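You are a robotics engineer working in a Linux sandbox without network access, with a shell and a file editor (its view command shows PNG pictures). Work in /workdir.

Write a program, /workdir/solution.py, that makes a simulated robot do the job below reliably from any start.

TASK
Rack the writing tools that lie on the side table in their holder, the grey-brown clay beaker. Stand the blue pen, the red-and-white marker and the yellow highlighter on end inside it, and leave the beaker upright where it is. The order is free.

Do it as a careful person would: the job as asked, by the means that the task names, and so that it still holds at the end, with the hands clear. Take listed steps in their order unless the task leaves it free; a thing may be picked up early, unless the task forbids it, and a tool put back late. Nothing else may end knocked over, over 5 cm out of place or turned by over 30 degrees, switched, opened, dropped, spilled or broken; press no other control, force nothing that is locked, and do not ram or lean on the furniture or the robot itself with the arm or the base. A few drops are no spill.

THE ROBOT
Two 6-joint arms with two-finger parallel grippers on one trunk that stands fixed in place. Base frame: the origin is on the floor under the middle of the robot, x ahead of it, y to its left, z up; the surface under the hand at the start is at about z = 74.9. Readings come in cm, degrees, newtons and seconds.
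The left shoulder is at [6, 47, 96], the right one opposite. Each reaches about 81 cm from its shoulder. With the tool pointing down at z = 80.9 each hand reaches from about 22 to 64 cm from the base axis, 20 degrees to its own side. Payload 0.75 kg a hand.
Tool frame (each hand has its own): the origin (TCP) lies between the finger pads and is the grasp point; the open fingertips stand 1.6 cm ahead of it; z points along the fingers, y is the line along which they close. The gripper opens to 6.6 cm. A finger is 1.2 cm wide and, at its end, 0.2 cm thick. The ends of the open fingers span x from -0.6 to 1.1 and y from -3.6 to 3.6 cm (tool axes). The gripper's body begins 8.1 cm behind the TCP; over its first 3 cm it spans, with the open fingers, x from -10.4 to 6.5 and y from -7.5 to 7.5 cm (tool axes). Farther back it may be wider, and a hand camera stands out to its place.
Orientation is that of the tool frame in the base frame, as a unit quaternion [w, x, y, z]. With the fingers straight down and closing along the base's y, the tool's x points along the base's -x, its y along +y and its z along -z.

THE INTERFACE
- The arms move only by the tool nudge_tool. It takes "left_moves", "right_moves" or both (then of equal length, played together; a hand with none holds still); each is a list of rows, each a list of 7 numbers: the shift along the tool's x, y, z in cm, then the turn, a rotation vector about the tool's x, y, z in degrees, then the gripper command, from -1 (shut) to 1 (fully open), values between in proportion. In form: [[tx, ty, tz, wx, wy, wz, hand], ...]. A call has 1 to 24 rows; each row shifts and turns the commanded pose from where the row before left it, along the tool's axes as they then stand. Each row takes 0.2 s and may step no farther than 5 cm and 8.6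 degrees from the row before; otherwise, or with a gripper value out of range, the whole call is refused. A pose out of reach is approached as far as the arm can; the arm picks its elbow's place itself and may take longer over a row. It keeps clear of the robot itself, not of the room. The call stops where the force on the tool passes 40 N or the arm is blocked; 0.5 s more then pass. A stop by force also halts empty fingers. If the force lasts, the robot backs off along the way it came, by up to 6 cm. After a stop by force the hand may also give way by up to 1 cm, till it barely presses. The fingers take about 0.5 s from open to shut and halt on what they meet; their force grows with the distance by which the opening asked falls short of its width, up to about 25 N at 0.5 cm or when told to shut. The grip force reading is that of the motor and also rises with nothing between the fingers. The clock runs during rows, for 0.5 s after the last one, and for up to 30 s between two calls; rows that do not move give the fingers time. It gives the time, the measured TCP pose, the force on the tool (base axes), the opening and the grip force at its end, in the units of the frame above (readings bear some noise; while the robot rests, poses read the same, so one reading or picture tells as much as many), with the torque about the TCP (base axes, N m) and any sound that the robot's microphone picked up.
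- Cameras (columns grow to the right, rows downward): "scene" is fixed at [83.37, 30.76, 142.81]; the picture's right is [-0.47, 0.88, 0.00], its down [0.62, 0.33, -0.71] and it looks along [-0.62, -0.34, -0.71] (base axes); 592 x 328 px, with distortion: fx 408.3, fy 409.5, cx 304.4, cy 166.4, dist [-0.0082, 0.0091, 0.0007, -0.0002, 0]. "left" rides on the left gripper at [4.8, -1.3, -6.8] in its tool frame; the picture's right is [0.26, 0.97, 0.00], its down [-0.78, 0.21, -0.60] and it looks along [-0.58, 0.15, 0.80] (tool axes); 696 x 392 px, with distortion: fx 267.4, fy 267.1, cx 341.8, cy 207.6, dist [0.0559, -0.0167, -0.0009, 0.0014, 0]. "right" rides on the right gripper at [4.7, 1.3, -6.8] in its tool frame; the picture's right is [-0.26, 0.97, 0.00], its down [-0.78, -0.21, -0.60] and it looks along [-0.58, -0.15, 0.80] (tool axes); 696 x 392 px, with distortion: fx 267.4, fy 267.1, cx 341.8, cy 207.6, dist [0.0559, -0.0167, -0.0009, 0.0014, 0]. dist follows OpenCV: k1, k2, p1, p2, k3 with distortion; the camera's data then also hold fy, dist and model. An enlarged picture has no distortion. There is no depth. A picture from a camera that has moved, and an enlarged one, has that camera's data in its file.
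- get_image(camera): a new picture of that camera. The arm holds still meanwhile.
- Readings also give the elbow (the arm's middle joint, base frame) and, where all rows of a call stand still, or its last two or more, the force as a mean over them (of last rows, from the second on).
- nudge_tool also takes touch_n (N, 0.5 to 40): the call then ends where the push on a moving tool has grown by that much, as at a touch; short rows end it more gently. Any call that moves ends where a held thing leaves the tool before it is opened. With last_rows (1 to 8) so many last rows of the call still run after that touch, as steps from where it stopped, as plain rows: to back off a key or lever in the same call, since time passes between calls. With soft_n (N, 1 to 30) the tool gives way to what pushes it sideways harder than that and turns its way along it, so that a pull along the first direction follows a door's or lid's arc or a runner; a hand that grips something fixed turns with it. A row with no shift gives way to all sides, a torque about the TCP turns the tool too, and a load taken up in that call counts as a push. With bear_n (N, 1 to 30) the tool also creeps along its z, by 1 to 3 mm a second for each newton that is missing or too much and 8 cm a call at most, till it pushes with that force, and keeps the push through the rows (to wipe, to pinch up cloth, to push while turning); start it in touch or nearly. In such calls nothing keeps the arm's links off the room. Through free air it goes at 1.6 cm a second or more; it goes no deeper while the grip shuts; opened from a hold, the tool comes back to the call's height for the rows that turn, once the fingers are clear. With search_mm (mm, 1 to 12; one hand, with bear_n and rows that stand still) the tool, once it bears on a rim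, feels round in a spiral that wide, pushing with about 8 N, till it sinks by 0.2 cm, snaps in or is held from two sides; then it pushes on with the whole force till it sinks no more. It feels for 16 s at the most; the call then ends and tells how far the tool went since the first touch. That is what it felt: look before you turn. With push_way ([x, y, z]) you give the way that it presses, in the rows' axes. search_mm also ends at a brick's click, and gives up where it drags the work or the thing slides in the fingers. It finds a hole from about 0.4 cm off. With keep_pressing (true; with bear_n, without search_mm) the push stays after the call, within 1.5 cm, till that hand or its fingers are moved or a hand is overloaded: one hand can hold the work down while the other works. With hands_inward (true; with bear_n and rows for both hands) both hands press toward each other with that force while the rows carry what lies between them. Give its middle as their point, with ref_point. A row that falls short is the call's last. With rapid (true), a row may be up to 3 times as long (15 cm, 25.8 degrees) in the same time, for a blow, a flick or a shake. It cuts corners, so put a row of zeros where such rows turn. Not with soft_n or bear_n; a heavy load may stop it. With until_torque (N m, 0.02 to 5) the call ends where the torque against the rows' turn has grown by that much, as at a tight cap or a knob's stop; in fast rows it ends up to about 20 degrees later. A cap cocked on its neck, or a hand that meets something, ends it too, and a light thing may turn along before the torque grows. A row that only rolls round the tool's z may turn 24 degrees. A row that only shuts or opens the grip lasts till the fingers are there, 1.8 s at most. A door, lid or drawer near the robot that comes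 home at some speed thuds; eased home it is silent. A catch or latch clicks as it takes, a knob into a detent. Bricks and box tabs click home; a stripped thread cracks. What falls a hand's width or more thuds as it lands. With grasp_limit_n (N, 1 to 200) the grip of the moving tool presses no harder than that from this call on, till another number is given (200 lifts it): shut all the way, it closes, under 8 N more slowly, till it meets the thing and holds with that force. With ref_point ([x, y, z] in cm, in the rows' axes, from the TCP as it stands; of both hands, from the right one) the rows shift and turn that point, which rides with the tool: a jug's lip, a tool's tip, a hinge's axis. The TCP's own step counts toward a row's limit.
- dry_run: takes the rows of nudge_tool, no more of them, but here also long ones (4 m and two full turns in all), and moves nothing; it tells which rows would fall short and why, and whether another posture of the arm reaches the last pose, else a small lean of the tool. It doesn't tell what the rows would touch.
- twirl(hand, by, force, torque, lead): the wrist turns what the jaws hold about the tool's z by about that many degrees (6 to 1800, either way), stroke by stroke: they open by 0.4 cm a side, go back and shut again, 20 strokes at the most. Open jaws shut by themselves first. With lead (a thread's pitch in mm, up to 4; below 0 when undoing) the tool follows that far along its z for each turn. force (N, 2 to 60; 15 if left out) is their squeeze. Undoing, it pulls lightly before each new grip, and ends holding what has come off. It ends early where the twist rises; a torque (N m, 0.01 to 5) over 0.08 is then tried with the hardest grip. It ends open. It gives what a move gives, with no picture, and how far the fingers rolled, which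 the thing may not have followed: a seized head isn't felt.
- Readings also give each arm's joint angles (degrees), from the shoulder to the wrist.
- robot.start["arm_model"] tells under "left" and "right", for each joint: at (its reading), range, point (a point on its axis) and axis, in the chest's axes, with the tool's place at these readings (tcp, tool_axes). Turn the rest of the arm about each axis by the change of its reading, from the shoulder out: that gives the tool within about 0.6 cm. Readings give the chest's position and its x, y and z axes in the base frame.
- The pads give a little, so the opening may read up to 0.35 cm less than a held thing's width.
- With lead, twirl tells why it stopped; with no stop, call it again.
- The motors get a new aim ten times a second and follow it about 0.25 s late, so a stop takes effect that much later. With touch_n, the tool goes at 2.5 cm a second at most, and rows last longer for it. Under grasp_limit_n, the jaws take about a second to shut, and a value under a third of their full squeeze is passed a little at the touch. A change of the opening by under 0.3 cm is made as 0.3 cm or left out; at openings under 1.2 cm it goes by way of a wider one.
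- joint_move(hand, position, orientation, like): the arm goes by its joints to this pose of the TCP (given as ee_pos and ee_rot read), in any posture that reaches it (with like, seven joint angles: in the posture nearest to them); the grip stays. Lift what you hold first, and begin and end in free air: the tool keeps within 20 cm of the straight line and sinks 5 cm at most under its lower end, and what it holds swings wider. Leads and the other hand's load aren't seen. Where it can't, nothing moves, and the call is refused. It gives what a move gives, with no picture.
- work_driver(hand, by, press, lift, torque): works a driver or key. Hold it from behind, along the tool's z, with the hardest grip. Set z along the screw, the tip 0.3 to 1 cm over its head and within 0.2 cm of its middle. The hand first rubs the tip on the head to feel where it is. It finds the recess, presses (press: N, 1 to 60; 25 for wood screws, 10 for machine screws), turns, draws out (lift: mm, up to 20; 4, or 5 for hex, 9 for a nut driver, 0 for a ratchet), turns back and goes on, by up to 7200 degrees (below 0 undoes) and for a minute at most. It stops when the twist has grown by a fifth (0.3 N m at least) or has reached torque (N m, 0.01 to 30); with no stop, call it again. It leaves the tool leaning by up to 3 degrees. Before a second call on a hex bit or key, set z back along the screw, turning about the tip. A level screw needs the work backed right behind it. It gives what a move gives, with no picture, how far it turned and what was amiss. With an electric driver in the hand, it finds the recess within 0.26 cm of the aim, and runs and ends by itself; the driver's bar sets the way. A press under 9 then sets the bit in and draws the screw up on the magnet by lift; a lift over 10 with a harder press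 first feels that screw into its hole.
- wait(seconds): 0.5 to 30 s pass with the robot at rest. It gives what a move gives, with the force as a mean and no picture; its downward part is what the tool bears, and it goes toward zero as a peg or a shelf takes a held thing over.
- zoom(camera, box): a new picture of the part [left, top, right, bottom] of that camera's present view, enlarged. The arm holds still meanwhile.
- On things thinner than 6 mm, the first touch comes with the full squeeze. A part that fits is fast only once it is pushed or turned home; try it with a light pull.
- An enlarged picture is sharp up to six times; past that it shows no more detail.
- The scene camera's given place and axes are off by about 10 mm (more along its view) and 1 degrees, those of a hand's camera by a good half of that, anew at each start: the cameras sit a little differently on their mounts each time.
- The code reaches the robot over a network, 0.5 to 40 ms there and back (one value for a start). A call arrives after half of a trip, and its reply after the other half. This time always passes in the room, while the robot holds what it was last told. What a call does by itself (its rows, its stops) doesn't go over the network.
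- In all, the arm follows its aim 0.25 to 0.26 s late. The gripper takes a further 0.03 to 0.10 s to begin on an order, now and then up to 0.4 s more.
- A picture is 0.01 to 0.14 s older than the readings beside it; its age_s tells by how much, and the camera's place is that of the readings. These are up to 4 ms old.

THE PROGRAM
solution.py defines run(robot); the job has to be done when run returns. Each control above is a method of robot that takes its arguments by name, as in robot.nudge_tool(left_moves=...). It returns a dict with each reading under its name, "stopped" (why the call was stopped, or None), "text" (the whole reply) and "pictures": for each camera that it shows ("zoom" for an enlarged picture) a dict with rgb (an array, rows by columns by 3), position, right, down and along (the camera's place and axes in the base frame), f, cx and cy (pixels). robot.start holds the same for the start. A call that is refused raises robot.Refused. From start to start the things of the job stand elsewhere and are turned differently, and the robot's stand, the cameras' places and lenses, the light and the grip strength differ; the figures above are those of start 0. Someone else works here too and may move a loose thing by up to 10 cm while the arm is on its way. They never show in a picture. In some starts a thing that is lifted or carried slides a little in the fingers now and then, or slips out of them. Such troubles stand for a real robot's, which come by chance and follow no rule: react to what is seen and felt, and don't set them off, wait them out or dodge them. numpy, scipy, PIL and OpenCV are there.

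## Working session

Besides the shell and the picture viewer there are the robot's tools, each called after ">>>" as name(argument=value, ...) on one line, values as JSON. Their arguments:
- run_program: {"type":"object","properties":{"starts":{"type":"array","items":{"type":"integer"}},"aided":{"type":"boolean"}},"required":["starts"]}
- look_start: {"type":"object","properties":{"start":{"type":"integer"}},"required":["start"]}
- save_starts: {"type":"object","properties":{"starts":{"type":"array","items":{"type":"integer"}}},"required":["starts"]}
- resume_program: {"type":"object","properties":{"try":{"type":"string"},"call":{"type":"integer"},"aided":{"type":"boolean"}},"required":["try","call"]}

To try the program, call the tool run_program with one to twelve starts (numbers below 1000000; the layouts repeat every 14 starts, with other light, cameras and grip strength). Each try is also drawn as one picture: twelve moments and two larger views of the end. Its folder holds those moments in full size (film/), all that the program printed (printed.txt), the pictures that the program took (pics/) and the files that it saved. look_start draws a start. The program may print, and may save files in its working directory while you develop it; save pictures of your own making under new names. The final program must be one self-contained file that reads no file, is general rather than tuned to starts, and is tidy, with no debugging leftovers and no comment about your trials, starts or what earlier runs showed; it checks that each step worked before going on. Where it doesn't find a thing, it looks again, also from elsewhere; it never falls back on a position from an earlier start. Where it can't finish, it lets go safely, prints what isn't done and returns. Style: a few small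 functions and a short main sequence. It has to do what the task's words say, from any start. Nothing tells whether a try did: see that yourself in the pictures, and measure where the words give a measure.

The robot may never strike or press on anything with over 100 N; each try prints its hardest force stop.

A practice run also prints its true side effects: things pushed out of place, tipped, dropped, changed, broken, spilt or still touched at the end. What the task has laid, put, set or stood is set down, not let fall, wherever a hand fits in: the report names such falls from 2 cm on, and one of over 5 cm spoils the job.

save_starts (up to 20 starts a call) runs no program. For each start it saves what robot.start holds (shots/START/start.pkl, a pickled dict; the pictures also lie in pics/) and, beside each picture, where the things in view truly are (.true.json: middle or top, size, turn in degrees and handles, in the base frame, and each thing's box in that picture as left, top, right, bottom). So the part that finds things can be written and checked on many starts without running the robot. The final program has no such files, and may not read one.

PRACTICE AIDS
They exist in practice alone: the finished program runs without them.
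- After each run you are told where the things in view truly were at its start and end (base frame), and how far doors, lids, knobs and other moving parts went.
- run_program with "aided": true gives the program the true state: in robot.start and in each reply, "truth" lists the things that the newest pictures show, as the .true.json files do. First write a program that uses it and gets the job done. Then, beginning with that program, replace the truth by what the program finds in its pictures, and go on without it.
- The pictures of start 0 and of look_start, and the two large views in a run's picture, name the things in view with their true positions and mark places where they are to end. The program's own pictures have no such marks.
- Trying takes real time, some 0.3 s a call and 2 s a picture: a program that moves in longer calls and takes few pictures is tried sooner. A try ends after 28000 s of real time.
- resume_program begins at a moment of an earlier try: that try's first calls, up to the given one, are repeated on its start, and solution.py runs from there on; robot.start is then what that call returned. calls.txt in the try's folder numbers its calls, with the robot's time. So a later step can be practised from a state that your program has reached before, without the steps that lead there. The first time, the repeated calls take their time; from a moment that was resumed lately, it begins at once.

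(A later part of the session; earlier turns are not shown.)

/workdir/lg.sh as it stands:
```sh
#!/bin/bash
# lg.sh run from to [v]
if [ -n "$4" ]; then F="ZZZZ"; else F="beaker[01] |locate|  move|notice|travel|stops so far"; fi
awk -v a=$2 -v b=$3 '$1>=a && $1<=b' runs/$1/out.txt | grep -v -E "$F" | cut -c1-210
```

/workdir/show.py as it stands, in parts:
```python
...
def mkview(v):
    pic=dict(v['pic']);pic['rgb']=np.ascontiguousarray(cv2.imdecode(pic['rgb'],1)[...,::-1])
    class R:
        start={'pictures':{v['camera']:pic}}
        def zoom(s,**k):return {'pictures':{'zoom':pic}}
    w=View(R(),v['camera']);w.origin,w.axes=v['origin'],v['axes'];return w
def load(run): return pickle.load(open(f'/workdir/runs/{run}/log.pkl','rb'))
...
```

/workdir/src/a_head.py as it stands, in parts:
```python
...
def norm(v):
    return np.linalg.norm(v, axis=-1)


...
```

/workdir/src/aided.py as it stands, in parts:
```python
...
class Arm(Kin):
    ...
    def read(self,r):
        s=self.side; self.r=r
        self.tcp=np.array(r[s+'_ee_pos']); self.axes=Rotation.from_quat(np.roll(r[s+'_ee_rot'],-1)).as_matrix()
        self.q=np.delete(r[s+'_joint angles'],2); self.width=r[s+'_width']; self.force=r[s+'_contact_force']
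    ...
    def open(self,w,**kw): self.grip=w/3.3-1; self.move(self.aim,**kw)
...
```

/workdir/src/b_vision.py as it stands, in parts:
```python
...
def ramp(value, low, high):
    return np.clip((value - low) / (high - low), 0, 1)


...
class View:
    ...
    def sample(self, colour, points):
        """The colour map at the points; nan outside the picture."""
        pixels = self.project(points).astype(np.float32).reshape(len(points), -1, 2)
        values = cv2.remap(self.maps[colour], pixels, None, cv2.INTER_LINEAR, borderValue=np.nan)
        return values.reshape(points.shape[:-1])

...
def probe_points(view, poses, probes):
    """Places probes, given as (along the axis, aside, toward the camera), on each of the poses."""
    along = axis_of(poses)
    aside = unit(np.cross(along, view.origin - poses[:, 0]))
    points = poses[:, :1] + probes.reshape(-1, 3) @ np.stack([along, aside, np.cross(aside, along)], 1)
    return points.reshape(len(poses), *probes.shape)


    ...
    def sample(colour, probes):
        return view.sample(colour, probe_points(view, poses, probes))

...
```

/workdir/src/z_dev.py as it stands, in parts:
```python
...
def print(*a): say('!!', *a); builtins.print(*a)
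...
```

```bash
cd /workdir && grep -E "!!|==| rack |air |lay down" runs/013_start10/out.txt | grep -v "stops so far" | sed -n '14,200p' | cut -c1-200 | head -70
```

```text
  204  rack pen [[2.5,-1.5,14.9],[1.7,-1.0,0.7]] gate [1.7,-1.0,9.5] above [14.1,42.9,57.6,79.3,94.5,-97.5]
  221   #156 air pen [right,right] support [0.20,0.81] shift [[1.5,0.9,-0.4],[0.4,-0.1,-0.3]] rel [[4.0,-0.7,33.0],[2.2,-1.2,18.9]] TRUE-err [0.3,0.7,-0.3] REL-err [1.2,0.7,-0.3] foot 94.10
  228   #163 air pen [right,right] support [0.02,0.76] shift [[-1.4,-0.9,0.5],[-0.3,0.6,0.6]] rel [[1.1,-2.3,29.7],[1.4,-0.4,15.6]] TRUE-err [-0.5,0.6,0.3] REL-err [0.4,0.6,0.3] foot 90.10
  228 !! Setback: the pen is not seen in the hand.
  231  rack pen [[3.4,0.6,14.6],[1.0,-1.0,0.7]] gate [1.5,-0.7,9.5] above [10.9,37.8,69.8,84.2,88.7,-101.8]
  236   #188 air pen [scene,right] support [0.02,0.87] shift [[0.5,0.0,1.2],[1.1,0.6,1.0]] rel [[4.7,0.8,32.3],[2.4,-0.2,18.3]] TRUE-err [0.9,0.9,0.9] REL-err [0.3,-0.2,0.9] foot 92.20
  236 !! Setback: the pen is not seen in the hand.
  240  rack pen [[3.4,0.6,14.6],[1.0,-1.0,0.7]] gate [1.5,-0.7,9.5] above [13.5,40.8,65.0,83.4,96.0,-102.3]
  252   #215 air pen [right,right] support [0.35,0.82] shift [[-3.2,-1.7,0.7],[-0.8,0.0,0.4]] rel [[0.6,-0.5,33.8],[0.6,-0.5,19.6]] TRUE-err [-1.7,-0.2,0.2] REL-err [0.4,0.3,0.2] foot 94.30
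  254   #220 air pen [scene,right] support [0.02,0.92] shift [[-0.6,-0.3,0.3],[0.1,0.1,0.2]] rel [[3.5,0.5,29.2],[1.7,-0.7,15.2]] TRUE-err [-2.0,-0.2,0.3] REL-err [0.1,0.3,0.3] foot 89.80
  254 !! Setback: the pen is not seen in the hand.
  260  rack pen [[2.8,2.5,14.3],[1.0,-1.0,0.7]] gate [1.4,-0.3,9.5] above [9.4,35.5,88.2,103.3,88.8,-113.3]
  267   #245 air pen [scene,right] support [0.02,0.89] shift [[0.4,0.3,-0.2],[0.5,2.3,-0.5]] rel [[3.8,3.3,30.9],[1.6,1.8,16.9]] TRUE-err [-1.6,1.1,-0.2] REL-err [0.2,1.1,-0.2] foot 92.10
  267 !! Setback: the pen is not seen in the hand.
  270  lay down [[34.4,15.9,75.4],[33.9,1.8,75.4]] 8
  301 !! TEXT stopped in row 1 (left hand): the force on the tool passed its limit at 45 N (the readings are from after the stop); the commanded pose is now the measured one
  301 !! Setback: the pen slipped out.
  315 == pick pen left order -1 lean 18.00 roll -8 True 21.09
  343  rack pen [[2.7,-1.2,14.8],[1.4,-1.4,0.7]] gate [1.4,-1.4,9.5] above [13.7,35.2,67.0,74.4,84.7,-95.7]
  355   #302 air pen [scene,right] support [0.00,0.81] shift [[1.1,5.3,-2.0],[1.5,7.5,-2.2]] rel [[2.3,4.0,17.2],[4.0,6.4,31.1]] TRUE-err [0.4,5.5,-2.4] REL-err [1.0,5.6,-2.4] foot 94.40
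  355 !! Setback: the pen is not seen in the hand.
  362  rack pen [[2.7,-1.2,14.8],[1.4,-1.4,0.7]] gate [1.4,-1.4,9.5] above [13.8,40.9,57.4,73.5,95.2,-95.1]
  380   #333 air pen [right,right] support [0.68,0.75] shift [[2.2,4.5,-2.8],[2.7,5.3,-2.9]] rel [[3.5,3.1,16.6],[5.4,4.1,30.6]] TRUE-err [1.6,4.1,-3.2] REL-err [3.3,3.8,-3.2] foot 94.60
  387   #340 air pen [right,right] support [0.24,0.74] shift [[-1.8,4.5,-2.0],[-2.8,0.8,-2.4]] rel [[-0.5,3.4,12.3],[-0.1,-0.2,26.0]] TRUE-err [-0.6,7.0,-5.3] REL-err [1.1,6.7,-5.3] foot 92.10
  394   #347 air pen [right,right] support [-0.00,0.78] shift [[1.9,-4.5,3.1],[2.4,-1.1,2.6]] rel [[3.1,-6.0,18.4],[4.8,-2.4,32.0]] TRUE-err [1.2,2.7,-2.3] REL-err [2.9,2.4,-2.3] foot 95.30
  394 !! Setback: the pen is not seen in the hand.
  403  rack pen [[2.7,-1.2,14.8],[1.4,-1.4,0.7]] gate [1.4,-1.4,9.5] above [61.7,35.4,60.3,-79.3,81.2,90.4]
  429   #372 air pen [scene,right] support [0.45,0.65] shift [[0.2,-4.6,4.5],[-1.6,-5.4,4.6]] rel [[1.4,-5.9,23.3],[1.0,-6.6,37.5]] TRUE-err [-1.9,1.5,-0.6] REL-err [0.2,0.5,-0.6] foot 98.80
  433   #377 air pen [scene,right] support [0.16,0.74] shift [[0.1,0.9,0.3],[-0.4,-1.0,0.2]] rel [[1.4,-0.7,16.0],[2.2,-2.4,30.1]] TRUE-err [-2.1,1.4,-0.2] REL-err [0.0,0.4,-0.2] foot 91.00
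  435   #382 air pen [scene,right] support [0.05,0.79] shift [[0.0,0.4,0.0],[0.0,0.2,0.0]] rel [[1.4,-1.0,14.9],[2.7,-1.0,29.1]] TRUE-err [-2.0,1.6,-0.4] REL-err [0.1,0.6,-0.4] foot 90.20
  439   #387 air pen [scene,right] support [0.03,0.83] shift [[-0.2,-0.3,0.0],[-0.2,-0.2,0.0]] rel [[1.3,-1.6,9.0],[2.5,-1.2,23.1]] TRUE-err [-2.2,1.4,-0.3] REL-err [-0.1,0.4,-0.3] foot 84.20
  439 !! Setback: the pen is not seen in the hand.
  444  rack pen [[1.2,4.0,13.9],[1.4,-1.4,0.7]] gate [1.3,-0.3,9.5] above [8.0,36.0,80.8,91.2,93.3,-115.4]
  466   #412 air pen [scene,right] support [0.04,0.71] shift [[-0.1,1.2,-0.5],[0.8,0.1,-0.1]] rel [[1.2,0.7,19.2],[1.9,5.0,32.7]] TRUE-err [-1.0,0.2,-0.6] REL-err [0.2,0.2,-0.6] foot 94.50
  466 !! Setback: the pen is not seen in the hand.
  470  lay down [[34.6,14.5,75.4],[37.7,0.6,75.4]] 0
  516 == pick pen left order 1 lean 9.00 roll -8 True 19.47
  543  rack pen [[2.5,-1.5,14.9],[1.7,-1.0,0.7]] gate [1.7,-1.0,9.5] above [13.5,44.0,55.6,79.2,95.3,-96.7]
  557   #471 air pen [right,right] support [0.00,0.79] shift [[0.4,0.6,-0.1],[1.3,1.6,-0.1]] rel [[2.8,-0.9,33.7],[3.0,0.6,19.6]] TRUE-err [-0.4,0.3,0.0] REL-err [0.5,0.4,0.0] foot 94.40
  557 !! Setback: the pen is not seen in the hand.
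  565  rack pen [[2.5,-1.5,14.9],[1.7,-1.0,0.7]] gate [1.7,-1.0,9.5] above [13.1,41.3,60.8,78.9,95.3,-99.3]
  576   #500 air pen [right,right] support [0.25,0.71] shift [[-1.7,0.7,1.3],[-1.0,0.7,1.3]] rel [[1.1,-0.9,32.9],[0.4,-0.3,18.8]] TRUE-err [-2.6,-0.1,1.5] REL-err [-0.8,-0.7,1.5] foot 92.20
  583   #507 air pen [right,right] support [0.28,0.69] shift [[0.3,-2.3,0.4],[0.5,-1.6,0.4]] rel [[2.9,-3.6,29.6],[2.4,-2.5,15.5]] TRUE-err [-2.2,-2.1,2.0] REL-err [-0.4,-2.7,2.0] foot 88.40
  586   #512 air pen [scene,right] support [0.02,0.78] shift [[-0.1,0.6,0.0],[0.1,0.7,0.0]] rel [[2.2,-0.9,29.1],[1.6,-0.4,14.9]] TRUE-err [-2.2,-1.4,2.0] REL-err [-0.4,-1.9,2.0] foot 87.80
  586 !! Setback: the pen is not seen in the hand.
  589 !! Setback: no way into the beaker for the pen.
  595 !! Setback: no way into the beaker for the pen.
  600  lay down [[33.5,6.4,75.4],[35.4,20.5,75.4]] -8
  628 == pick pen left order -1 lean 27.00 roll 0 True 23.45
  658  rack pen [[1.2,4.0,13.9],[1.4,-1.4,0.7]] gate [1.3,-0.3,9.5] above [8.2,30.1,85.5,85.3,87.6,-119.5]
  674   #605 air pen [scene,right] support [0.10,0.74] shift [[-0.2,0.7,-0.8],[-0.5,0.5,-0.7]] rel [[0.9,0.6,18.5],[0.4,5.6,31.7]] TRUE-err [-1.2,0.3,-0.6] REL-err [0.2,0.1,-0.6] foot 93.70
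  677   #610 air pen [scene,right] support [-0.00,0.78] shift [[0.0,0.3,-0.1],[-0.1,0.1,0.0]] rel [[1.6,0.0,14.9],[1.1,5.1,28.2]] TRUE-err [-1.2,0.5,-0.6] REL-err [0.2,0.3,-0.6] foot 90.20
  677 !! Setback: the pen is not seen in the hand.
  680  rack pen [[1.2,4.0,13.9],[1.4,-1.4,0.7]] gate [1.3,-0.3,9.5] above [9.5,31.2,82.9,86.5,87.5,-116.9]
  686   #635 air pen [scene,right] support [0.05,0.75] shift [[-0.1,-0.7,0.1],[-0.2,-0.6,0.1]] rel [[0.8,-0.9,17.5],[1.1,4.4,30.6]] TRUE-err [-1.4,-0.3,-0.6] REL-err [0.2,0.1,-0.6] foot 92.60
  686 !! Setback: the pen is not seen in the hand.
  689  rack pen [[1.2,4.0,13.9],[1.4,-1.4,0.7]] gate [1.3,-0.3,9.5] above [9.1,31.2,82.9,86.3,87.9,-116.9]
  694   #660 air pen [scene,right] support [0.07,0.75] shift [[0.1,-0.4,0.1],[0.0,-0.4,0.2]] rel [[1.2,-0.8,18.7],[1.2,4.5,31.8]] TRUE-err [-1.2,-0.1,-0.4] REL-err [0.2,0.0,-0.4] foot 93.80
  697   #665 air pen [scene,right] support [-0.00,0.77] shift [[0.2,0.5,-0.5],[0.3,0.0,-0.3]] rel [[1.8,0.1,14.6],[1.6,5.0,27.9]] TRUE-err [-0.9,0.1,-0.9] REL-err [0.5,0.3,-0.9] foot 90.10
  697 !! Setback: the pen is not seen in the hand.
  700  rack pen [[1.2,4.0,13.9],[1.4,-1.4,0.7]] gate [1.3,-0.3,9.5] above [9.0,31.3,83.1,86.5,88.1,-117.0]
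  706   #690 air pen [scene,right] support [0.06,0.75] shift [[-0.1,-0.4,-0.1],[-0.2,-0.5,-0.1]] rel [[0.9,-0.6,17.5],[1.1,4.6,30.7]] TRUE-err [-1.4,-0.6,-0.5] REL-err [0.1,-0.1,-0.5] foot 92.70
  708   #695 air pen [scene,right] support [0.00,0.77] shift [[0.0,0.5,-0.2],[-0.2,0.3,-0.1]] rel [[1.7,-0.1,15.0],[1.3,5.2,28.2]] TRUE-err [-1.5,-0.2,-0.7] REL-err [0.1,0.4,-0.7] foot 90.30
  708 !! Setback: the pen is not seen in the hand.
  712  lay down [[34.6,14.4,75.4],[36.0,0.3,75.4]] 0
  756 == pick pen left order 1 lean 9.00 roll 0 True 21.22
  783  rack pen [[2.7,-1.2,14.8],[1.4,-1.4,0.7]] gate [1.4,-1.4,9.5] above [13.5,36.3,71.2,83.7,85.2,-101.8]
  800   #754 air pen [right,right] support [0.20,0.69] shift [[-0.3,0.4,0.8],[0.1,0.4,0.8]] rel [[2.7,-1.0,32.6],[1.3,-1.0,18.5]] TRUE-err [-1.5,-0.1,1.0] REL-err [-0.5,-0.2,1.0] foot 92.30
  802   #759 air pen [scene,right] support [0.13,0.79] shift [[-0.5,-0.2,0.5],[-0.2,0.0,0.5]] rel [[2.2,-1.3,29.8],[1.3,-1.2,15.7]] TRUE-err [-1.8,-0.2,1.6] REL-err [-0.8,-0.3,1.6] foot 88.90
  812   #766 air pen [right,right] support [0.06,0.77] shift [[0.6,-0.8,-0.3],[0.5,-0.3,-0.3]] rel [[3.1,-2.1,22.8],[1.6,-1.7,8.7]] TRUE-err [-1.1,-0.9,1.3] REL-err [-0.1,-0.9,1.3] foot 82.20
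```

```bash
cd /workdir && grep -E "!!|==| rack |air |lay down|bottom" runs/013_start7/out.txt | grep -v "stops so far" | sed -n '8,200p' | cut -c1-230 | sed 's/TRUE-err [^ ]*//; s/ rel [^ ]*//'; grep -h "TRUE moved" runs/013*/out.txt
```

```text
   86 == pick marker right order -1 lean 27.00 roll -8 True 17.75
  113  rack marker [[2.7,0.2,14.1],[1.2,-0.3,0.7]] gate [1.2,-0.3,9.5] above [45.8,32.4,62.6,-54.6,60.2,71.7]
  132   #88 air marker [scene,left] support [0.02,0.44] shift [[-3.7,-0.5,-0.5],[-5.4,0.0,-0.5]]  REL-err [-5.8,0.0,-9.2] foot 101.90
  132 !! Setback: the marker is not seen in the hand.
  135  rack marker [[2.7,0.2,14.1],[1.2,-0.3,0.7]] gate [1.2,-0.3,9.5] above [45.7,30.9,65.1,-55.0,59.5,72.6]
  140   #110 air marker [scene,left] support [0.02,0.39] shift [[-3.8,-1.0,-0.1],[-5.3,-0.5,0.0]]  REL-err [-5.5,-0.1,-8.8] foot 101.10
  140 !! Setback: the marker is not seen in the hand.
  143  rack marker [[2.7,0.2,14.1],[1.2,-0.3,0.7]] gate [1.2,-0.3,9.5] above [45.8,31.3,64.5,-54.9,59.8,72.5]
  147   #131 air marker [scene,left] support [0.02,0.40] shift [[-3.7,-0.8,0.0],[-5.3,-0.4,0.1]]  REL-err [-5.5,0.0,-8.7] foot 101.30
  147 !! Setback: the marker is not seen in the hand.
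  150  rack marker [[2.7,0.2,14.1],[1.2,-0.3,0.7]] gate [1.2,-0.3,9.5] above [45.7,31.1,64.8,-55.0,59.6,72.5]
  155   #153 air marker [scene,left] support [0.01,0.39] shift [[-3.7,-1.0,-0.1],[-5.3,-0.7,0.0]]  REL-err [-5.5,-0.2,-8.8] foot 101.00
  155 !! Setback: the marker is not seen in the hand.
  158  lay down [[34.3,-10.9,75.8],[43.2,-0.8,75.8]] 16
  193 == pick marker right order -1 lean 18.00 roll 0 True 18.25
  218  rack marker [[2.7,0.2,14.1],[1.2,-0.3,0.7]] gate [1.2,-0.3,9.5] above [46.2,31.5,69.8,-68.5,55.7,84.0]
  228   #203 air marker [scene,left] support [0.07,0.49] shift [[-1.2,-0.6,0.4],[0.2,-1.8,0.1]]  REL-err [-0.7,-0.5,0.1] foot 93.10
  232   #208 air marker [scene,left] support [0.05,0.57] shift [[0.5,0.1,-0.5],[1.1,0.7,-0.6]]  REL-err [0.2,0.1,-0.3] foot 88.70
  235   #213 air marker [scene,left] support [0.10,0.58] shift [[0.0,-0.1,0.1],[0.0,0.0,0.1]]  REL-err [0.2,0.0,-0.2] foot 89.10
  239   #218 air marker [scene,left] support [0.07,0.55] shift [[-0.4,0.4,0.2],[0.0,-0.3,0.1]]  REL-err [0.1,0.3,0.1] foot 83.80
  248   #225 air marker [scene,left] support [0.12,0.36] shift [[0.0,-0.2,-0.1],[-0.4,0.0,0.0]]  REL-err [-0.1,0.2,0.1] foot 79.70
  252   bottom [[0.0,0.1,2.6],[0.2,0.2,2.5]]
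  252 !! Setback: the marker met something on its way into the beaker.
  258  rack marker [[-1.8,-2.1,14.0],[0.4,-1.5,0.7]] gate [0.4,-1.5,9.5] above [47.6,24.4,99.8,-118.1,56.8,133.1]
  265   #248 air marker [scene,left] support [0.51,0.62] shift [[0.6,-0.7,-0.1],[1.1,-0.6,-0.1]]  REL-err [0.2,0.2,0.1] foot 91.10
  268   #253 air marker [scene,left] support [0.54,0.58] shift [[0.0,-0.2,-0.1],[-0.1,0.1,-0.1]]  REL-err [0.2,0.3,0.1] foot 89.10
  272   #258 air marker [scene,left] support [0.40,0.74] shift [[-0.1,-0.3,-0.1],[-0.4,-0.3,-0.2]]  REL-err [0.0,0.2,0.0] foot 83.60
  276   #263 air marker [scene,left] support [0.34,0.60] shift [[-0.1,0.0,0.1],[0.0,-0.2,0.1]]  REL-err [-0.1,0.1,0.0] foot 79.80
  281   bottom [[0.1,0.0,0.1],[0.0,0.0,0.1]]
  297 == pick pen right order -1 lean 27.00 roll 0 True 12.71
  325  rack pen [[-3.7,2.4,13.6],[1.0,-1.0,0.7]] gate [1.0,-1.0,9.5] above [57.8,42.1,65.8,-87.7,88.0,105.7]
  337   #301 air pen [scene,left] support [0.43,0.67] shift [[-0.8,-1.4,-1.5],[-0.2,-1.7,-1.2]]  REL-err [0.3,-0.2,-0.3] foot 92.50
  340   #306 air pen [scene,left] support [0.51,0.64] shift [[0.1,0.2,-0.5],[0.3,-0.1,-0.4]]  REL-err [0.5,0.0,-0.6] foot 89.90
  343   #311 air pen [scene,left] support [0.53,0.63] shift [[-0.1,-0.2,0.2],[-0.1,-0.3,0.2]]  REL-err [0.4,-0.3,-0.5] foot 90.40
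  347   #316 air pen [scene,left] support [0.58,0.63] shift [[-0.2,0.0,0.0],[-0.4,0.0,-0.1]]  REL-err [0.2,-0.3,-0.5] foot 84.10
  351   #321 air pen [scene,left] support [0.01,0.71] shift [[-0.4,0.4,-0.1],[-0.4,0.5,-0.1]]  REL-err [-0.2,0.2,-0.6] foot 80.20
  351 !! Setback: the pen is not seen in the hand.
  356  rack pen [[1.2,-3.4,14.5],[1.5,0.0,0.7]] gate [1.5,0.0,9.5] above [43.1,15.6,93.1,-79.8,35.5,107.0]
  365   #344 air pen [scene,left] support [0.22,0.68] shift [[-0.6,-0.1,0.6],[-1.4,-0.7,0.5]]  REL-err [-0.2,-0.2,-0.3] foot 93.30
  367   #349 air pen [scene,left] support [0.13,0.71] shift [[0.4,0.1,-0.2],[0.8,0.7,-0.1]]  REL-err [0.3,0.2,-0.4] foot 90.50
  370   #354 air pen [scene,left] support [0.23,0.73] shift [[-0.1,-0.2,-0.1],[-0.1,-0.2,-0.1]]  REL-err [0.2,0.1,-0.4] foot 90.20
  374   #359 air pen [scene,left] support [0.35,0.69] shift [[-0.4,-0.1,-0.1],[-0.1,-0.3,-0.2]]  REL-err [0.1,0.1,-0.5] foot 84.10
  378   #364 air pen [scene,left] support [0.24,0.46] shift [[-0.1,0.0,0.0],[0.3,0.3,0.1]]  REL-err [0.2,0.3,-0.4] foot 80.30
  383   bottom [[-0.1,0.0,0.0],[-0.1,0.1,0.0]]
  402 !! The pen, the marker and the highlighter stand in the beaker.
   65 !! TRUE moved clay beaker [50.00,18.50,79.80] 4
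   67 !! TRUE moved clay beaker [49.60,18.50,79.60] 0
```

```bash
cd /workdir && python3 show.py 6 320 013_start10:163,188,245,302,610,635 013_start7:88,208,321; ./lg.sh 013_start10 268 304 v | cut -c1-150;  ./lg.sh 013_start7 112 133 v | grep -v notice | cut -c1-220
```

```text
  269    move left [50.3,18.3,103.2] err [0.1,-0.2,-1.8] F -7.50 w 0.76 q [10,36,88,103,88,-112]
  269   travel right spread 0.00 steps 4 [7.3,7.3]
  270    move right [40.2,-14.8,117.0] err [0.7,0.1,-0.9] F 10.50 w 6.56 q [33,11,60,26,90,-40]
  270   #246 beaker0 beaker [scene] score 0.68 TRUE-err [-0.1,-1.7,0.1]
  270   #247 beaker1 beaker [scene] score 0.66 tilt 0.89 TRUE-err [0.4,-0.7,2.1]
  270   #248 beaker0 beaker [right] score 0.61 TRUE-err [1.0,-3.4,0.1]
  270   #249 beaker1 beaker [right] score 0.73 tilt 4.83 TRUE-err [1.7,-1.3,-2.0]
  270   beaker [48.2,14.9,74.9] [scene,right] [[0.5,-0.3,2.3],[-0.5,0.3,-1.7]]
  270   #250 locate highlighter [scene] score 0.26 TRUE-err [-5.5,-4.4,-6.0]
  270   #251 locate highlighter [right] score 0.11 TRUE-err [1.6,10.2,-6.0]
  270   #252 racked highlighter [scene,right] support [0.52,0.32] rel [[-0.6,-0.6,0.9],[-1.2,-2.4,13.0]] TRUE-err [-1.2,-0.3,0.1] REL-err [0.0,0.0,0.1
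  270   verdict highlighter standing 0.84 lying 0
  270   #253 locate marker [scene] score 0.16 TRUE-err [-14.3,-7.5,-6.3]
  270   #254 locate marker [right] score 0.22 TRUE-err [-0.3,7.9,-6.3]
  270   #255 racked marker [scene,right] support [0.20,0.25] rel [[-3.7,-0.6,13.6],[0.6,1.0,0.9]] TRUE-err [-1.4,-0.3,0.0] REL-err [-0.3,0.0,0.0] foot
  270   verdict marker standing 0.45 lying 0
  270   #256 locate bottle [scene] score 0.66 TRUE-err [-1.8,-1.2,0.1]
  270   #257 locate bottle [right] score 0.69 TRUE-err [2.1,2.7,0.1]
  270   #258 pose beaker [] rel [[0.0,0.0,0.0],[0.0,0.0,9.5]] TRUE-err [-1.1,-0.2,0.1] REL-err [0.0,0.0,0.0] foot 74.90
  270   #259 pose bottle [] rel [[8.1,-19.6,0.0],[8.1,-19.6,27.0]] TRUE-err [0.3,0.9,0.1] REL-err [1.5,1.2,0.1] foot 74.90
  270   #260 pose highlighter [] rel [[-0.6,-0.6,0.9],[-1.2,-2.4,13.0]] TRUE-err [-1.2,-0.3,0.1] REL-err [0.0,0.0,0.1] foot 75.40
  270   #261 pose marker [] rel [[-3.7,-0.6,13.6],[0.6,1.0,0.9]] TRUE-err [-1.4,-0.3,0.0] REL-err [-0.3,0.0,0.0] foot 75.30
  270  lay down [[34.4,15.9,75.4],[33.9,1.8,75.4]] 8
  270   travel left spread 15.03 steps 66 [5.4,7.3]
  270   way0 [[50.0,16.0,102.0],[43.0,11.0,107.0],[35.0,6.0,113.0],[28.0,3.0,120.0],[22.0,1.0,120.0],[23.0,-1.0,108.0],[26.0,0.0,97.0],[31.0,3.0,90.0]
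  270   way1 [[50.0,16.0,102.0],[50.0,10.0,101.0],[47.0,9.0,98.0],[44.0,8.0,101.0],[40.0,7.0,102.0],[35.0,4.0,100.0],[32.0,2.0,92.0],[33.0,4.0,85.0]]
  293    move left [32.0,8.0,87.9] err [-0.1,0.3,-1.6] F -8.30 w 0.76 q [55,25,91,-5,58,149]
  294    move left [34.4,11.9,83.6] err [0.2,-0.3,0.6] F 5.40 w 0.76 q [50,25,101,-5,45,144]
  295    move left [34.4,11.8,80.8] err [0.2,-0.4,0.8] F 5.00 w 0.76 q [50,28,102,-5,41,145]
  296    move left [34.4,11.9,80.2] err [0.1,-0.2,0.6] F 5.20 w 0.76 q [50,29,102,-5,40,145]
  297    move left [34.5,11.8,79.8] err [0.2,-0.3,0.8] F 5.60 w 0.76 q [50,29,102,-5,39,145]
  298    move left [34.4,11.8,79.0] err [0.3,-0.4,0.7] F 5.20 w 0.76 q [50,30,102,-5,38,145]
  298    move left [34.4,12.1,78.3] err [0.3,-0.4,0.6] F 6.10 w 0.76 q [49,31,103,-5,37,145]
  299    move left [34.3,12.1,77.7] err [0.3,-0.4,0.6] F 5.30 w 0.76 q [49,32,103,-5,36,145]
  300    move left [34.3,12.2,77.3] err [0.4,-0.3,0.7] F 6.50 w 0.76 q [49,32,103,-5,35,146]
  301 !! TEXT stops so far: 1, the hardest at 45 N
  301 !! TEXT stopped in row 1 (left hand): the force on the tool passed its limit at 45 N (the readings are from after the stop); the commanded pose 
  301 !! Setback: the pen slipped out.
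  302 !! TEXT stops so far: 1, the hardest at 45 N
  302    move left [34.1,12.5,85.9] err [-0.3,0.4,-1.4] F -8.40 w 0.00 q [49,22,100,-4,49,144]
  302   travel left spread 9.92 steps 50 [3.7,7.3]
  112    move right [44.0,-6.9,76.4] err [0.1,-0.1,0.2] F 5.00 w 1.92 q [49,43,89,-29,26,-148]
  113    move right [43.6,-7.4,82.1] err [-0.3,-0.6,-2.1] F -8.90 w 1.92 q [49,36,88,-22,34,-156]
  113  rack marker [[2.7,0.2,14.1],[1.2,-0.3,0.7]] gate [1.2,-0.3,9.5] above [45.8,32.4,62.6,-54.6,60.2,71.7]
  113   travel right spread 15.73 steps 58 [6.9,4.5]
  113   way0 [[47.0,-4.0,83.0],[50.0,-3.0,93.0],[51.0,-4.0,104.0],[50.0,-6.0,114.0],[50.0,-9.0,117.0],[52.0,-11.0,111.0],[54.0,-12.0,106.0],[56.0,-13.0,101.0]]
  113   way1 [[47.0,-4.0,83.0],[50.0,-5.0,91.0],[49.0,-14.0,101.0],[49.0,-17.0,111.0],[49.0,-16.0,114.0],[51.0,-12.0,110.0],[54.0,-12.0,105.0],[56.0,-13.0,101.0]]
  130    move right [56.4,-13.0,104.6] err [-0.2,0.2,0.0] F -4.70 w 1.92 q [46,32,62,-54,60,71]
  130   travel left spread 0.00 steps 6 [7.3,7.3]
  132    move left [41.6,15.0,118.3] err [-0.3,0.4,0.3] F -15.10 w 6.55 q [33,11,58,21,86,-30]
  132   #84 beaker0 beaker [scene] score 0.87 TRUE-err [-2.4,-1.1,0.1]
  132   #85 beaker1 beaker [scene] score 0.88 tilt 0.36 TRUE-err [-0.8,-1.0,3.1]
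  132   #86 beaker0 beaker [left] score 0.86 TRUE-err [1.4,-1.7,0.1]
  132   #87 beaker1 beaker [left] score 0.93 tilt 2.77 TRUE-err [1.0,0.1,1.7]
  132   beaker [54.9,-13.4,74.9] [scene,left] [[-0.4,-0.8,3.2],[-0.1,0.0,0.9]]
  132   #88 air marker [scene,left] support [0.02,0.44] shift [[-3.7,-0.5,-0.5],[-5.4,0.0,-0.5]] rel [[-2.8,-0.7,17.9],[-2.9,0.3,31.3]] TRUE-err [-6.7,0.1,-9.2] REL-err [-5.8,0.0,-9.2] foot 101.90
  132 !! Setback: the marker is not seen in the hand.
```

View /workdir/pics/a.png

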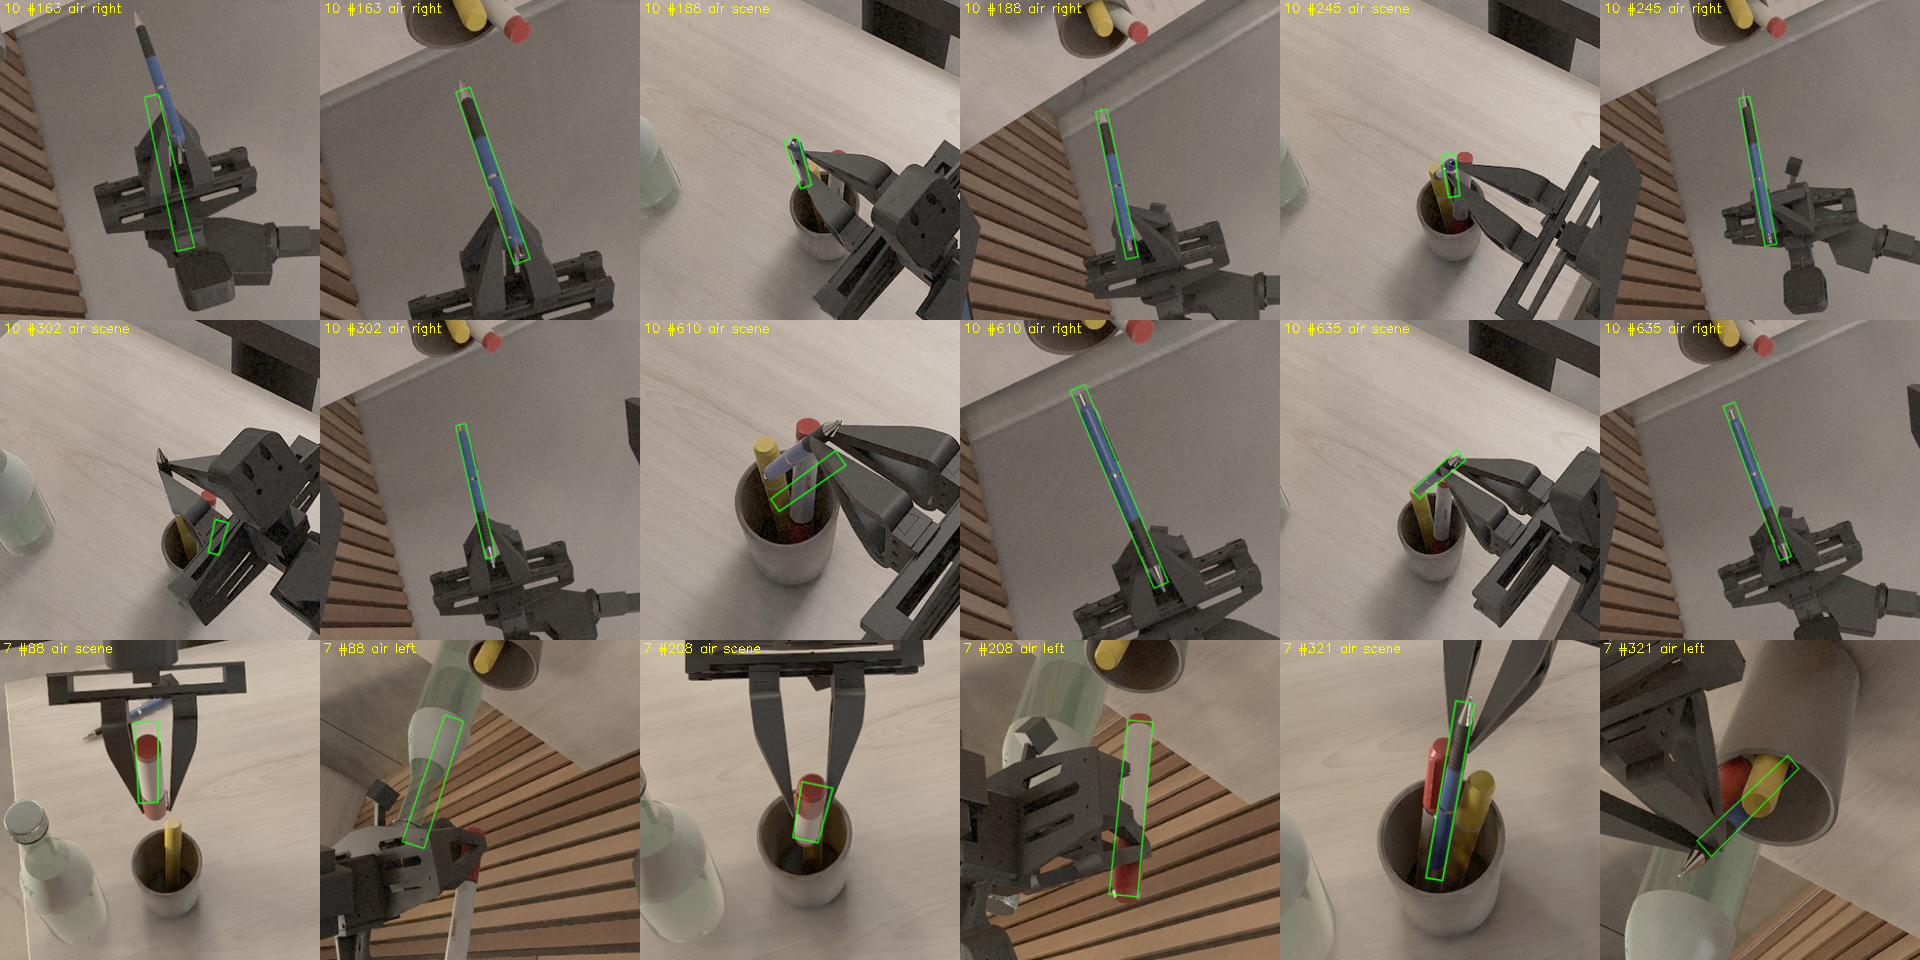

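```bash
cd /workdir && ./lg.sh 013_start7 84 112 v | grep -E "marker" | cut -c1-200; FULL=1 python3 show.py 3 600 "013_start7:$(./lg.sh 013_start7 84 112 v | grep -E '(locate|hover) marker' | awk '{print substr($2,2)}' | paste -sd,)"; grep -h " pose " runs/013*/out.txt | grep -v "pose beaker" | grep -E "foot 74.9" | awk '{print $4, $11}' | python3 -c "
import sys,numpy as np,collections
d=collections.defaultdict(list)
for l in sys.stdin:
    n,e=l.split();d[n].append(np.hypot(*eval(e)[:2]))
for n in d: print(n,len(d[n]),np.percentile(d[n],[50,90,97,100]).round(1))"
```

```text
   86   #64 locate marker [scene] score 0.66 TRUE-err [-0.9,0.2,0.0]
   86   #65 locate marker [left] score 0.54 TRUE-err [5.8,5.8,0.0]
   86   #66 locate marker [right] score 0.51 TRUE-err [5.8,5.7,0.0]
   86   verdict marker standing 0 lying 1.05
   86   #76 pose marker [] rel [[-2.3,13.1,0.9],[-12.8,4.7,0.9]] TRUE-err [5.8,5.8,0.0] REL-err [6.6,5.7,0.0] foot 74.90
   86 == pick marker right order -1 lean 27.00 roll -8 True 17.75
   99   #78 hover marker [right] score 0.35 shift [[1.3,-0.5,0.0],[1.5,-0.8,0.0]] TRUE-err [7.2,5.2,0.0]
  103   #80 hover marker [right] score 0.40 off [0.1,0.0,-4.8] TRUE-err [5.9,6.1,0.0]
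  105   #81 hover marker [right] score 0.38 off [0.2,0.5,-2.1] TRUE-err [6.1,6.2,0.0]
highlighter 12 [0.4 0.6 0.7 0.7]
marker 28 [0.3 0.8 3.2 8.7]
pen 42 [0.8 1.1 1.8 2.2]
bottle 88 [ 2.1  3.7  6.9 20.8]
```

View /workdir/pics/a.png

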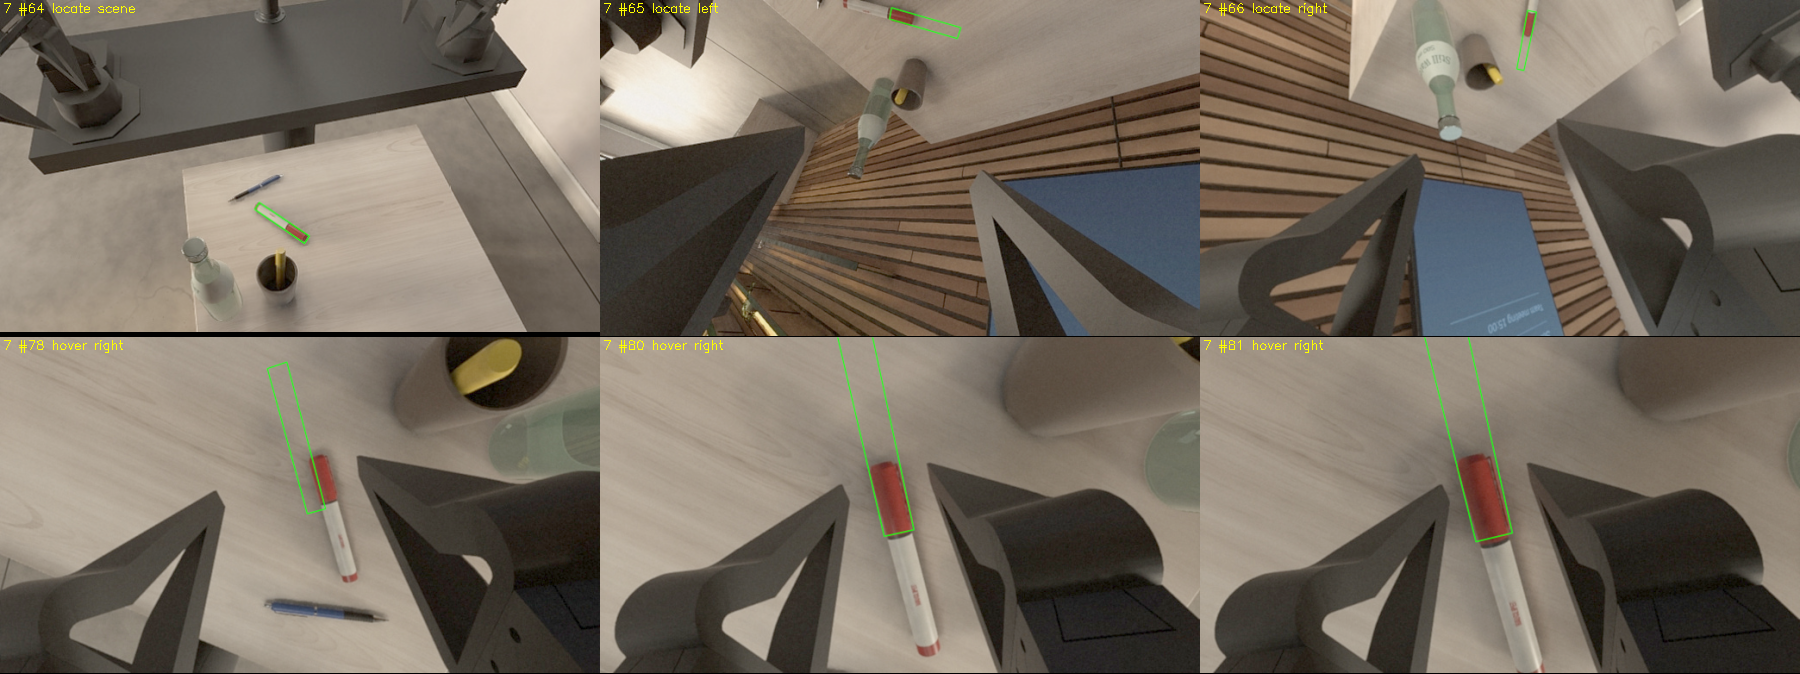

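```bash
cd /workdir && cat > t14.py <<'EOF'
exec(open('show.py').read().split("if __name__")[0])
import collections
for run in sorted(glob.glob('runs/013_*')):
    L=load(run[5:]);out=collections.defaultdict(list)
    for i,e in enumerate(L):
        if e['thing']=='marker' and e['tag'] in('hover','air','locate') and e['pose'] is not None and norm(e['pose'].mean(0)-e['truth'].get('marker pen',{'centre':0})['centre'])<4:
            for v in e['views']:
                w=mkview(v)
                sm=cv2.GaussianBlur(w.picture['rgb'].astype(np.float32),(0,0),.5+w.focal/1500);grey=sm.mean(2);lo,hi=np.percentile(grey,[75,95])
                r,g,b=np.log(sm/np.median(sm[(grey>=lo)&(grey<=hi)],axis=0)+.04).transpose(2,0,1)
                w.maps.update(gr=g-r,br=b-r)
                ac=np.array([-1.3,-.72,0,.72,1.3]);al=np.linspace(1.5,8,10)
                P=probe_points(w,e['pose'][None],np.stack(np.broadcast_arrays(al[:,None],ac*.85,np.sqrt(ramp(ac**2,1,0))*.85),-1))
                if len(out[e['tag'],w.camera=='scene'])<1:
                    out[e['tag'],w.camera=='scene'].append(' '.join(f"{k} {np.nanmedian(w.sample(k,P)[0,:,1:4]):.2f}/{np.nanmedian(w.sample(k,P)[0,:,::4]):.2f}" for k in('gr','br')))
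    print(run[9:].ljust(8),' | '.join(f"{k[0]}{'S' if k[1] else 'H'} {v[0]}" for k,v in sorted(out.items())))
EOF
python3 t14.py 2>/dev/null; grep -h "locate bottle" runs/013*/out.txt | awk '$9!=""{print $7,$9}' | python3 -c "
import sys,numpy as np
a=np.array([(float(l.split()[0]),np.hypot(*eval(l.split()[1])[:2])) for l in sys.stdin])
for lo in np.arange(.2,.9,.1):
    m=(a[:,0]>=lo)&(a[:,0]<lo+.1)
    if m.any(): print(round(lo,1),m.sum(),np.percentile(a[m,1],[50,90,100]).round(1))"
```

```text
start1   airH gr 0.05/-0.03 br 0.08/-0.07 | airS gr 0.03/-0.02 br 0.06/-0.04 | hoverH gr 0.02/0.00 br 0.05/0.02 | locateH gr 0.03/0.02 br 0.06/0.04 | locateS gr 0.02/0.01 br 0.05/0.01
start10  airH gr 0.02/-0.00 br 0.01/-0.01 | airS gr 0.04/0.02 br 0.08/0.02 | hoverH gr 0.02/-0.01 br 0.04/-0.02 | locateH gr 0.03/-0.02 br 0.07/-0.04 | locateS gr 0.03/0.00 br 0.06/0.02
start11  airH gr 0.02/-0.01 br 0.04/-0.05 | airS gr 0.06/0.02 br 0.12/0.01 | hoverH gr 0.03/0.01 br 0.04/0.01 | locateH gr 0.04/-0.01 br 0.07/-0.00 | locateS gr 0.04/0.01 br 0.06/-0.01
start12  airH gr 0.05/-0.02 br 0.08/-0.04 | airS gr 0.04/-0.00 br 0.05/0.01 | hoverH gr -0.01/0.03 br 0.01/0.06 | locateH gr 0.07/0.00 br 0.10/0.01 | locateS gr 0.04/0.00 br 0.08/0.01
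start13  airH gr 0.05/-0.01 br 0.08/-0.03 | airS gr -0.01/-0.00 br 0.03/0.01 | hoverH gr 0.02/-0.01 br 0.04/-0.01 | locateH gr 0.05/-0.00 br 0.08/-0.00 | locateS gr 0.01/-0.03 br 0.03/-0.04
start14  airH gr 0.05/-0.03 br 0.07/-0.05 | airS gr 0.02/-0.00 br 0.06/-0.00 | hoverH gr 0.01/0.01 br 0.01/0.02 | locateH gr 0.04/-0.01 br 0.06/-0.02 | locateS gr 0.00/-0.02 br 0.02/-0.01
start3   airH gr 0.08/0.01 br 0.13/0.03 | airS gr 0.01/0.03 br 0.02/0.06 | hoverH gr -0.01/-0.01 br -0.00/-0.01 | locateH gr 0.07/-0.00 br 0.14/0.00 | locateS gr -0.00/-0.04 br -0.03/-0.09
start4   airH gr 0.05/0.03 br 0.08/-0.03 | airS gr 0.03/-0.01 br 0.07/-0.02 | hoverH gr 0.05/0.00 br 0.08/0.01 | locateH gr 0.05/0.01 br 0.07/0.00 | locateS gr 0.04/0.01 br 0.05/-0.00
start5   airH gr 0.05/-0.01 br 0.09/-0.02 | airS gr 0.02/-0.02 br 0.08/-0.03 | hoverH gr 0.01/0.02 br 0.01/0.04 | locateH gr 0.04/-0.01 br 0.07/-0.01 | locateS gr 0.02/-0.00 br 0.03/0.00
start7   airH gr 0.04/-0.27 br 0.06/-0.57 | airS gr -0.25/-0.22 br -0.25/-0.35 | hoverH gr 0.01/0.01 br 0.01/0.02 | locateH gr 0.04/-0.02 br 0.05/-0.05 | locateS gr 0.04/-0.00 br 0.05/-0.01
start8   airH gr 0.05/-0.02 br 0.07/-0.06 | airS gr -0.01/-0.00 br 0.03/-0.01 | hoverH gr 0.06/0.04 br 0.09/0.05 | locateH gr 0.04/-0.02 br 0.07/-0.06 | locateS gr -0.00/-0.02 br -0.00/-0.03
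start9   airH gr 0.03/-0.21 br 0.06/-0.39 | airS gr 0.04/0.08 br 0.10/0.07 | hoverH gr 0.00/0.01 br 0.01/0.01 | locateH gr 0.04/0.00 br 0.06/0.00 | locateS gr 0.03/0.00 br 0.05/-0.01
0.2 13 [ 9.9 10.4 10.7]
0.3 6 [11.5 12.3 12.8]
0.4 3 [12.5 13.7 14. ]
0.5 20 [ 3.6 20.  21.9]
0.6 36 [2.4 3.6 4.2]
0.7 68 [ 2.9  4.2 11.2]
0.8 66 [2.9 4.5 5.2]
```

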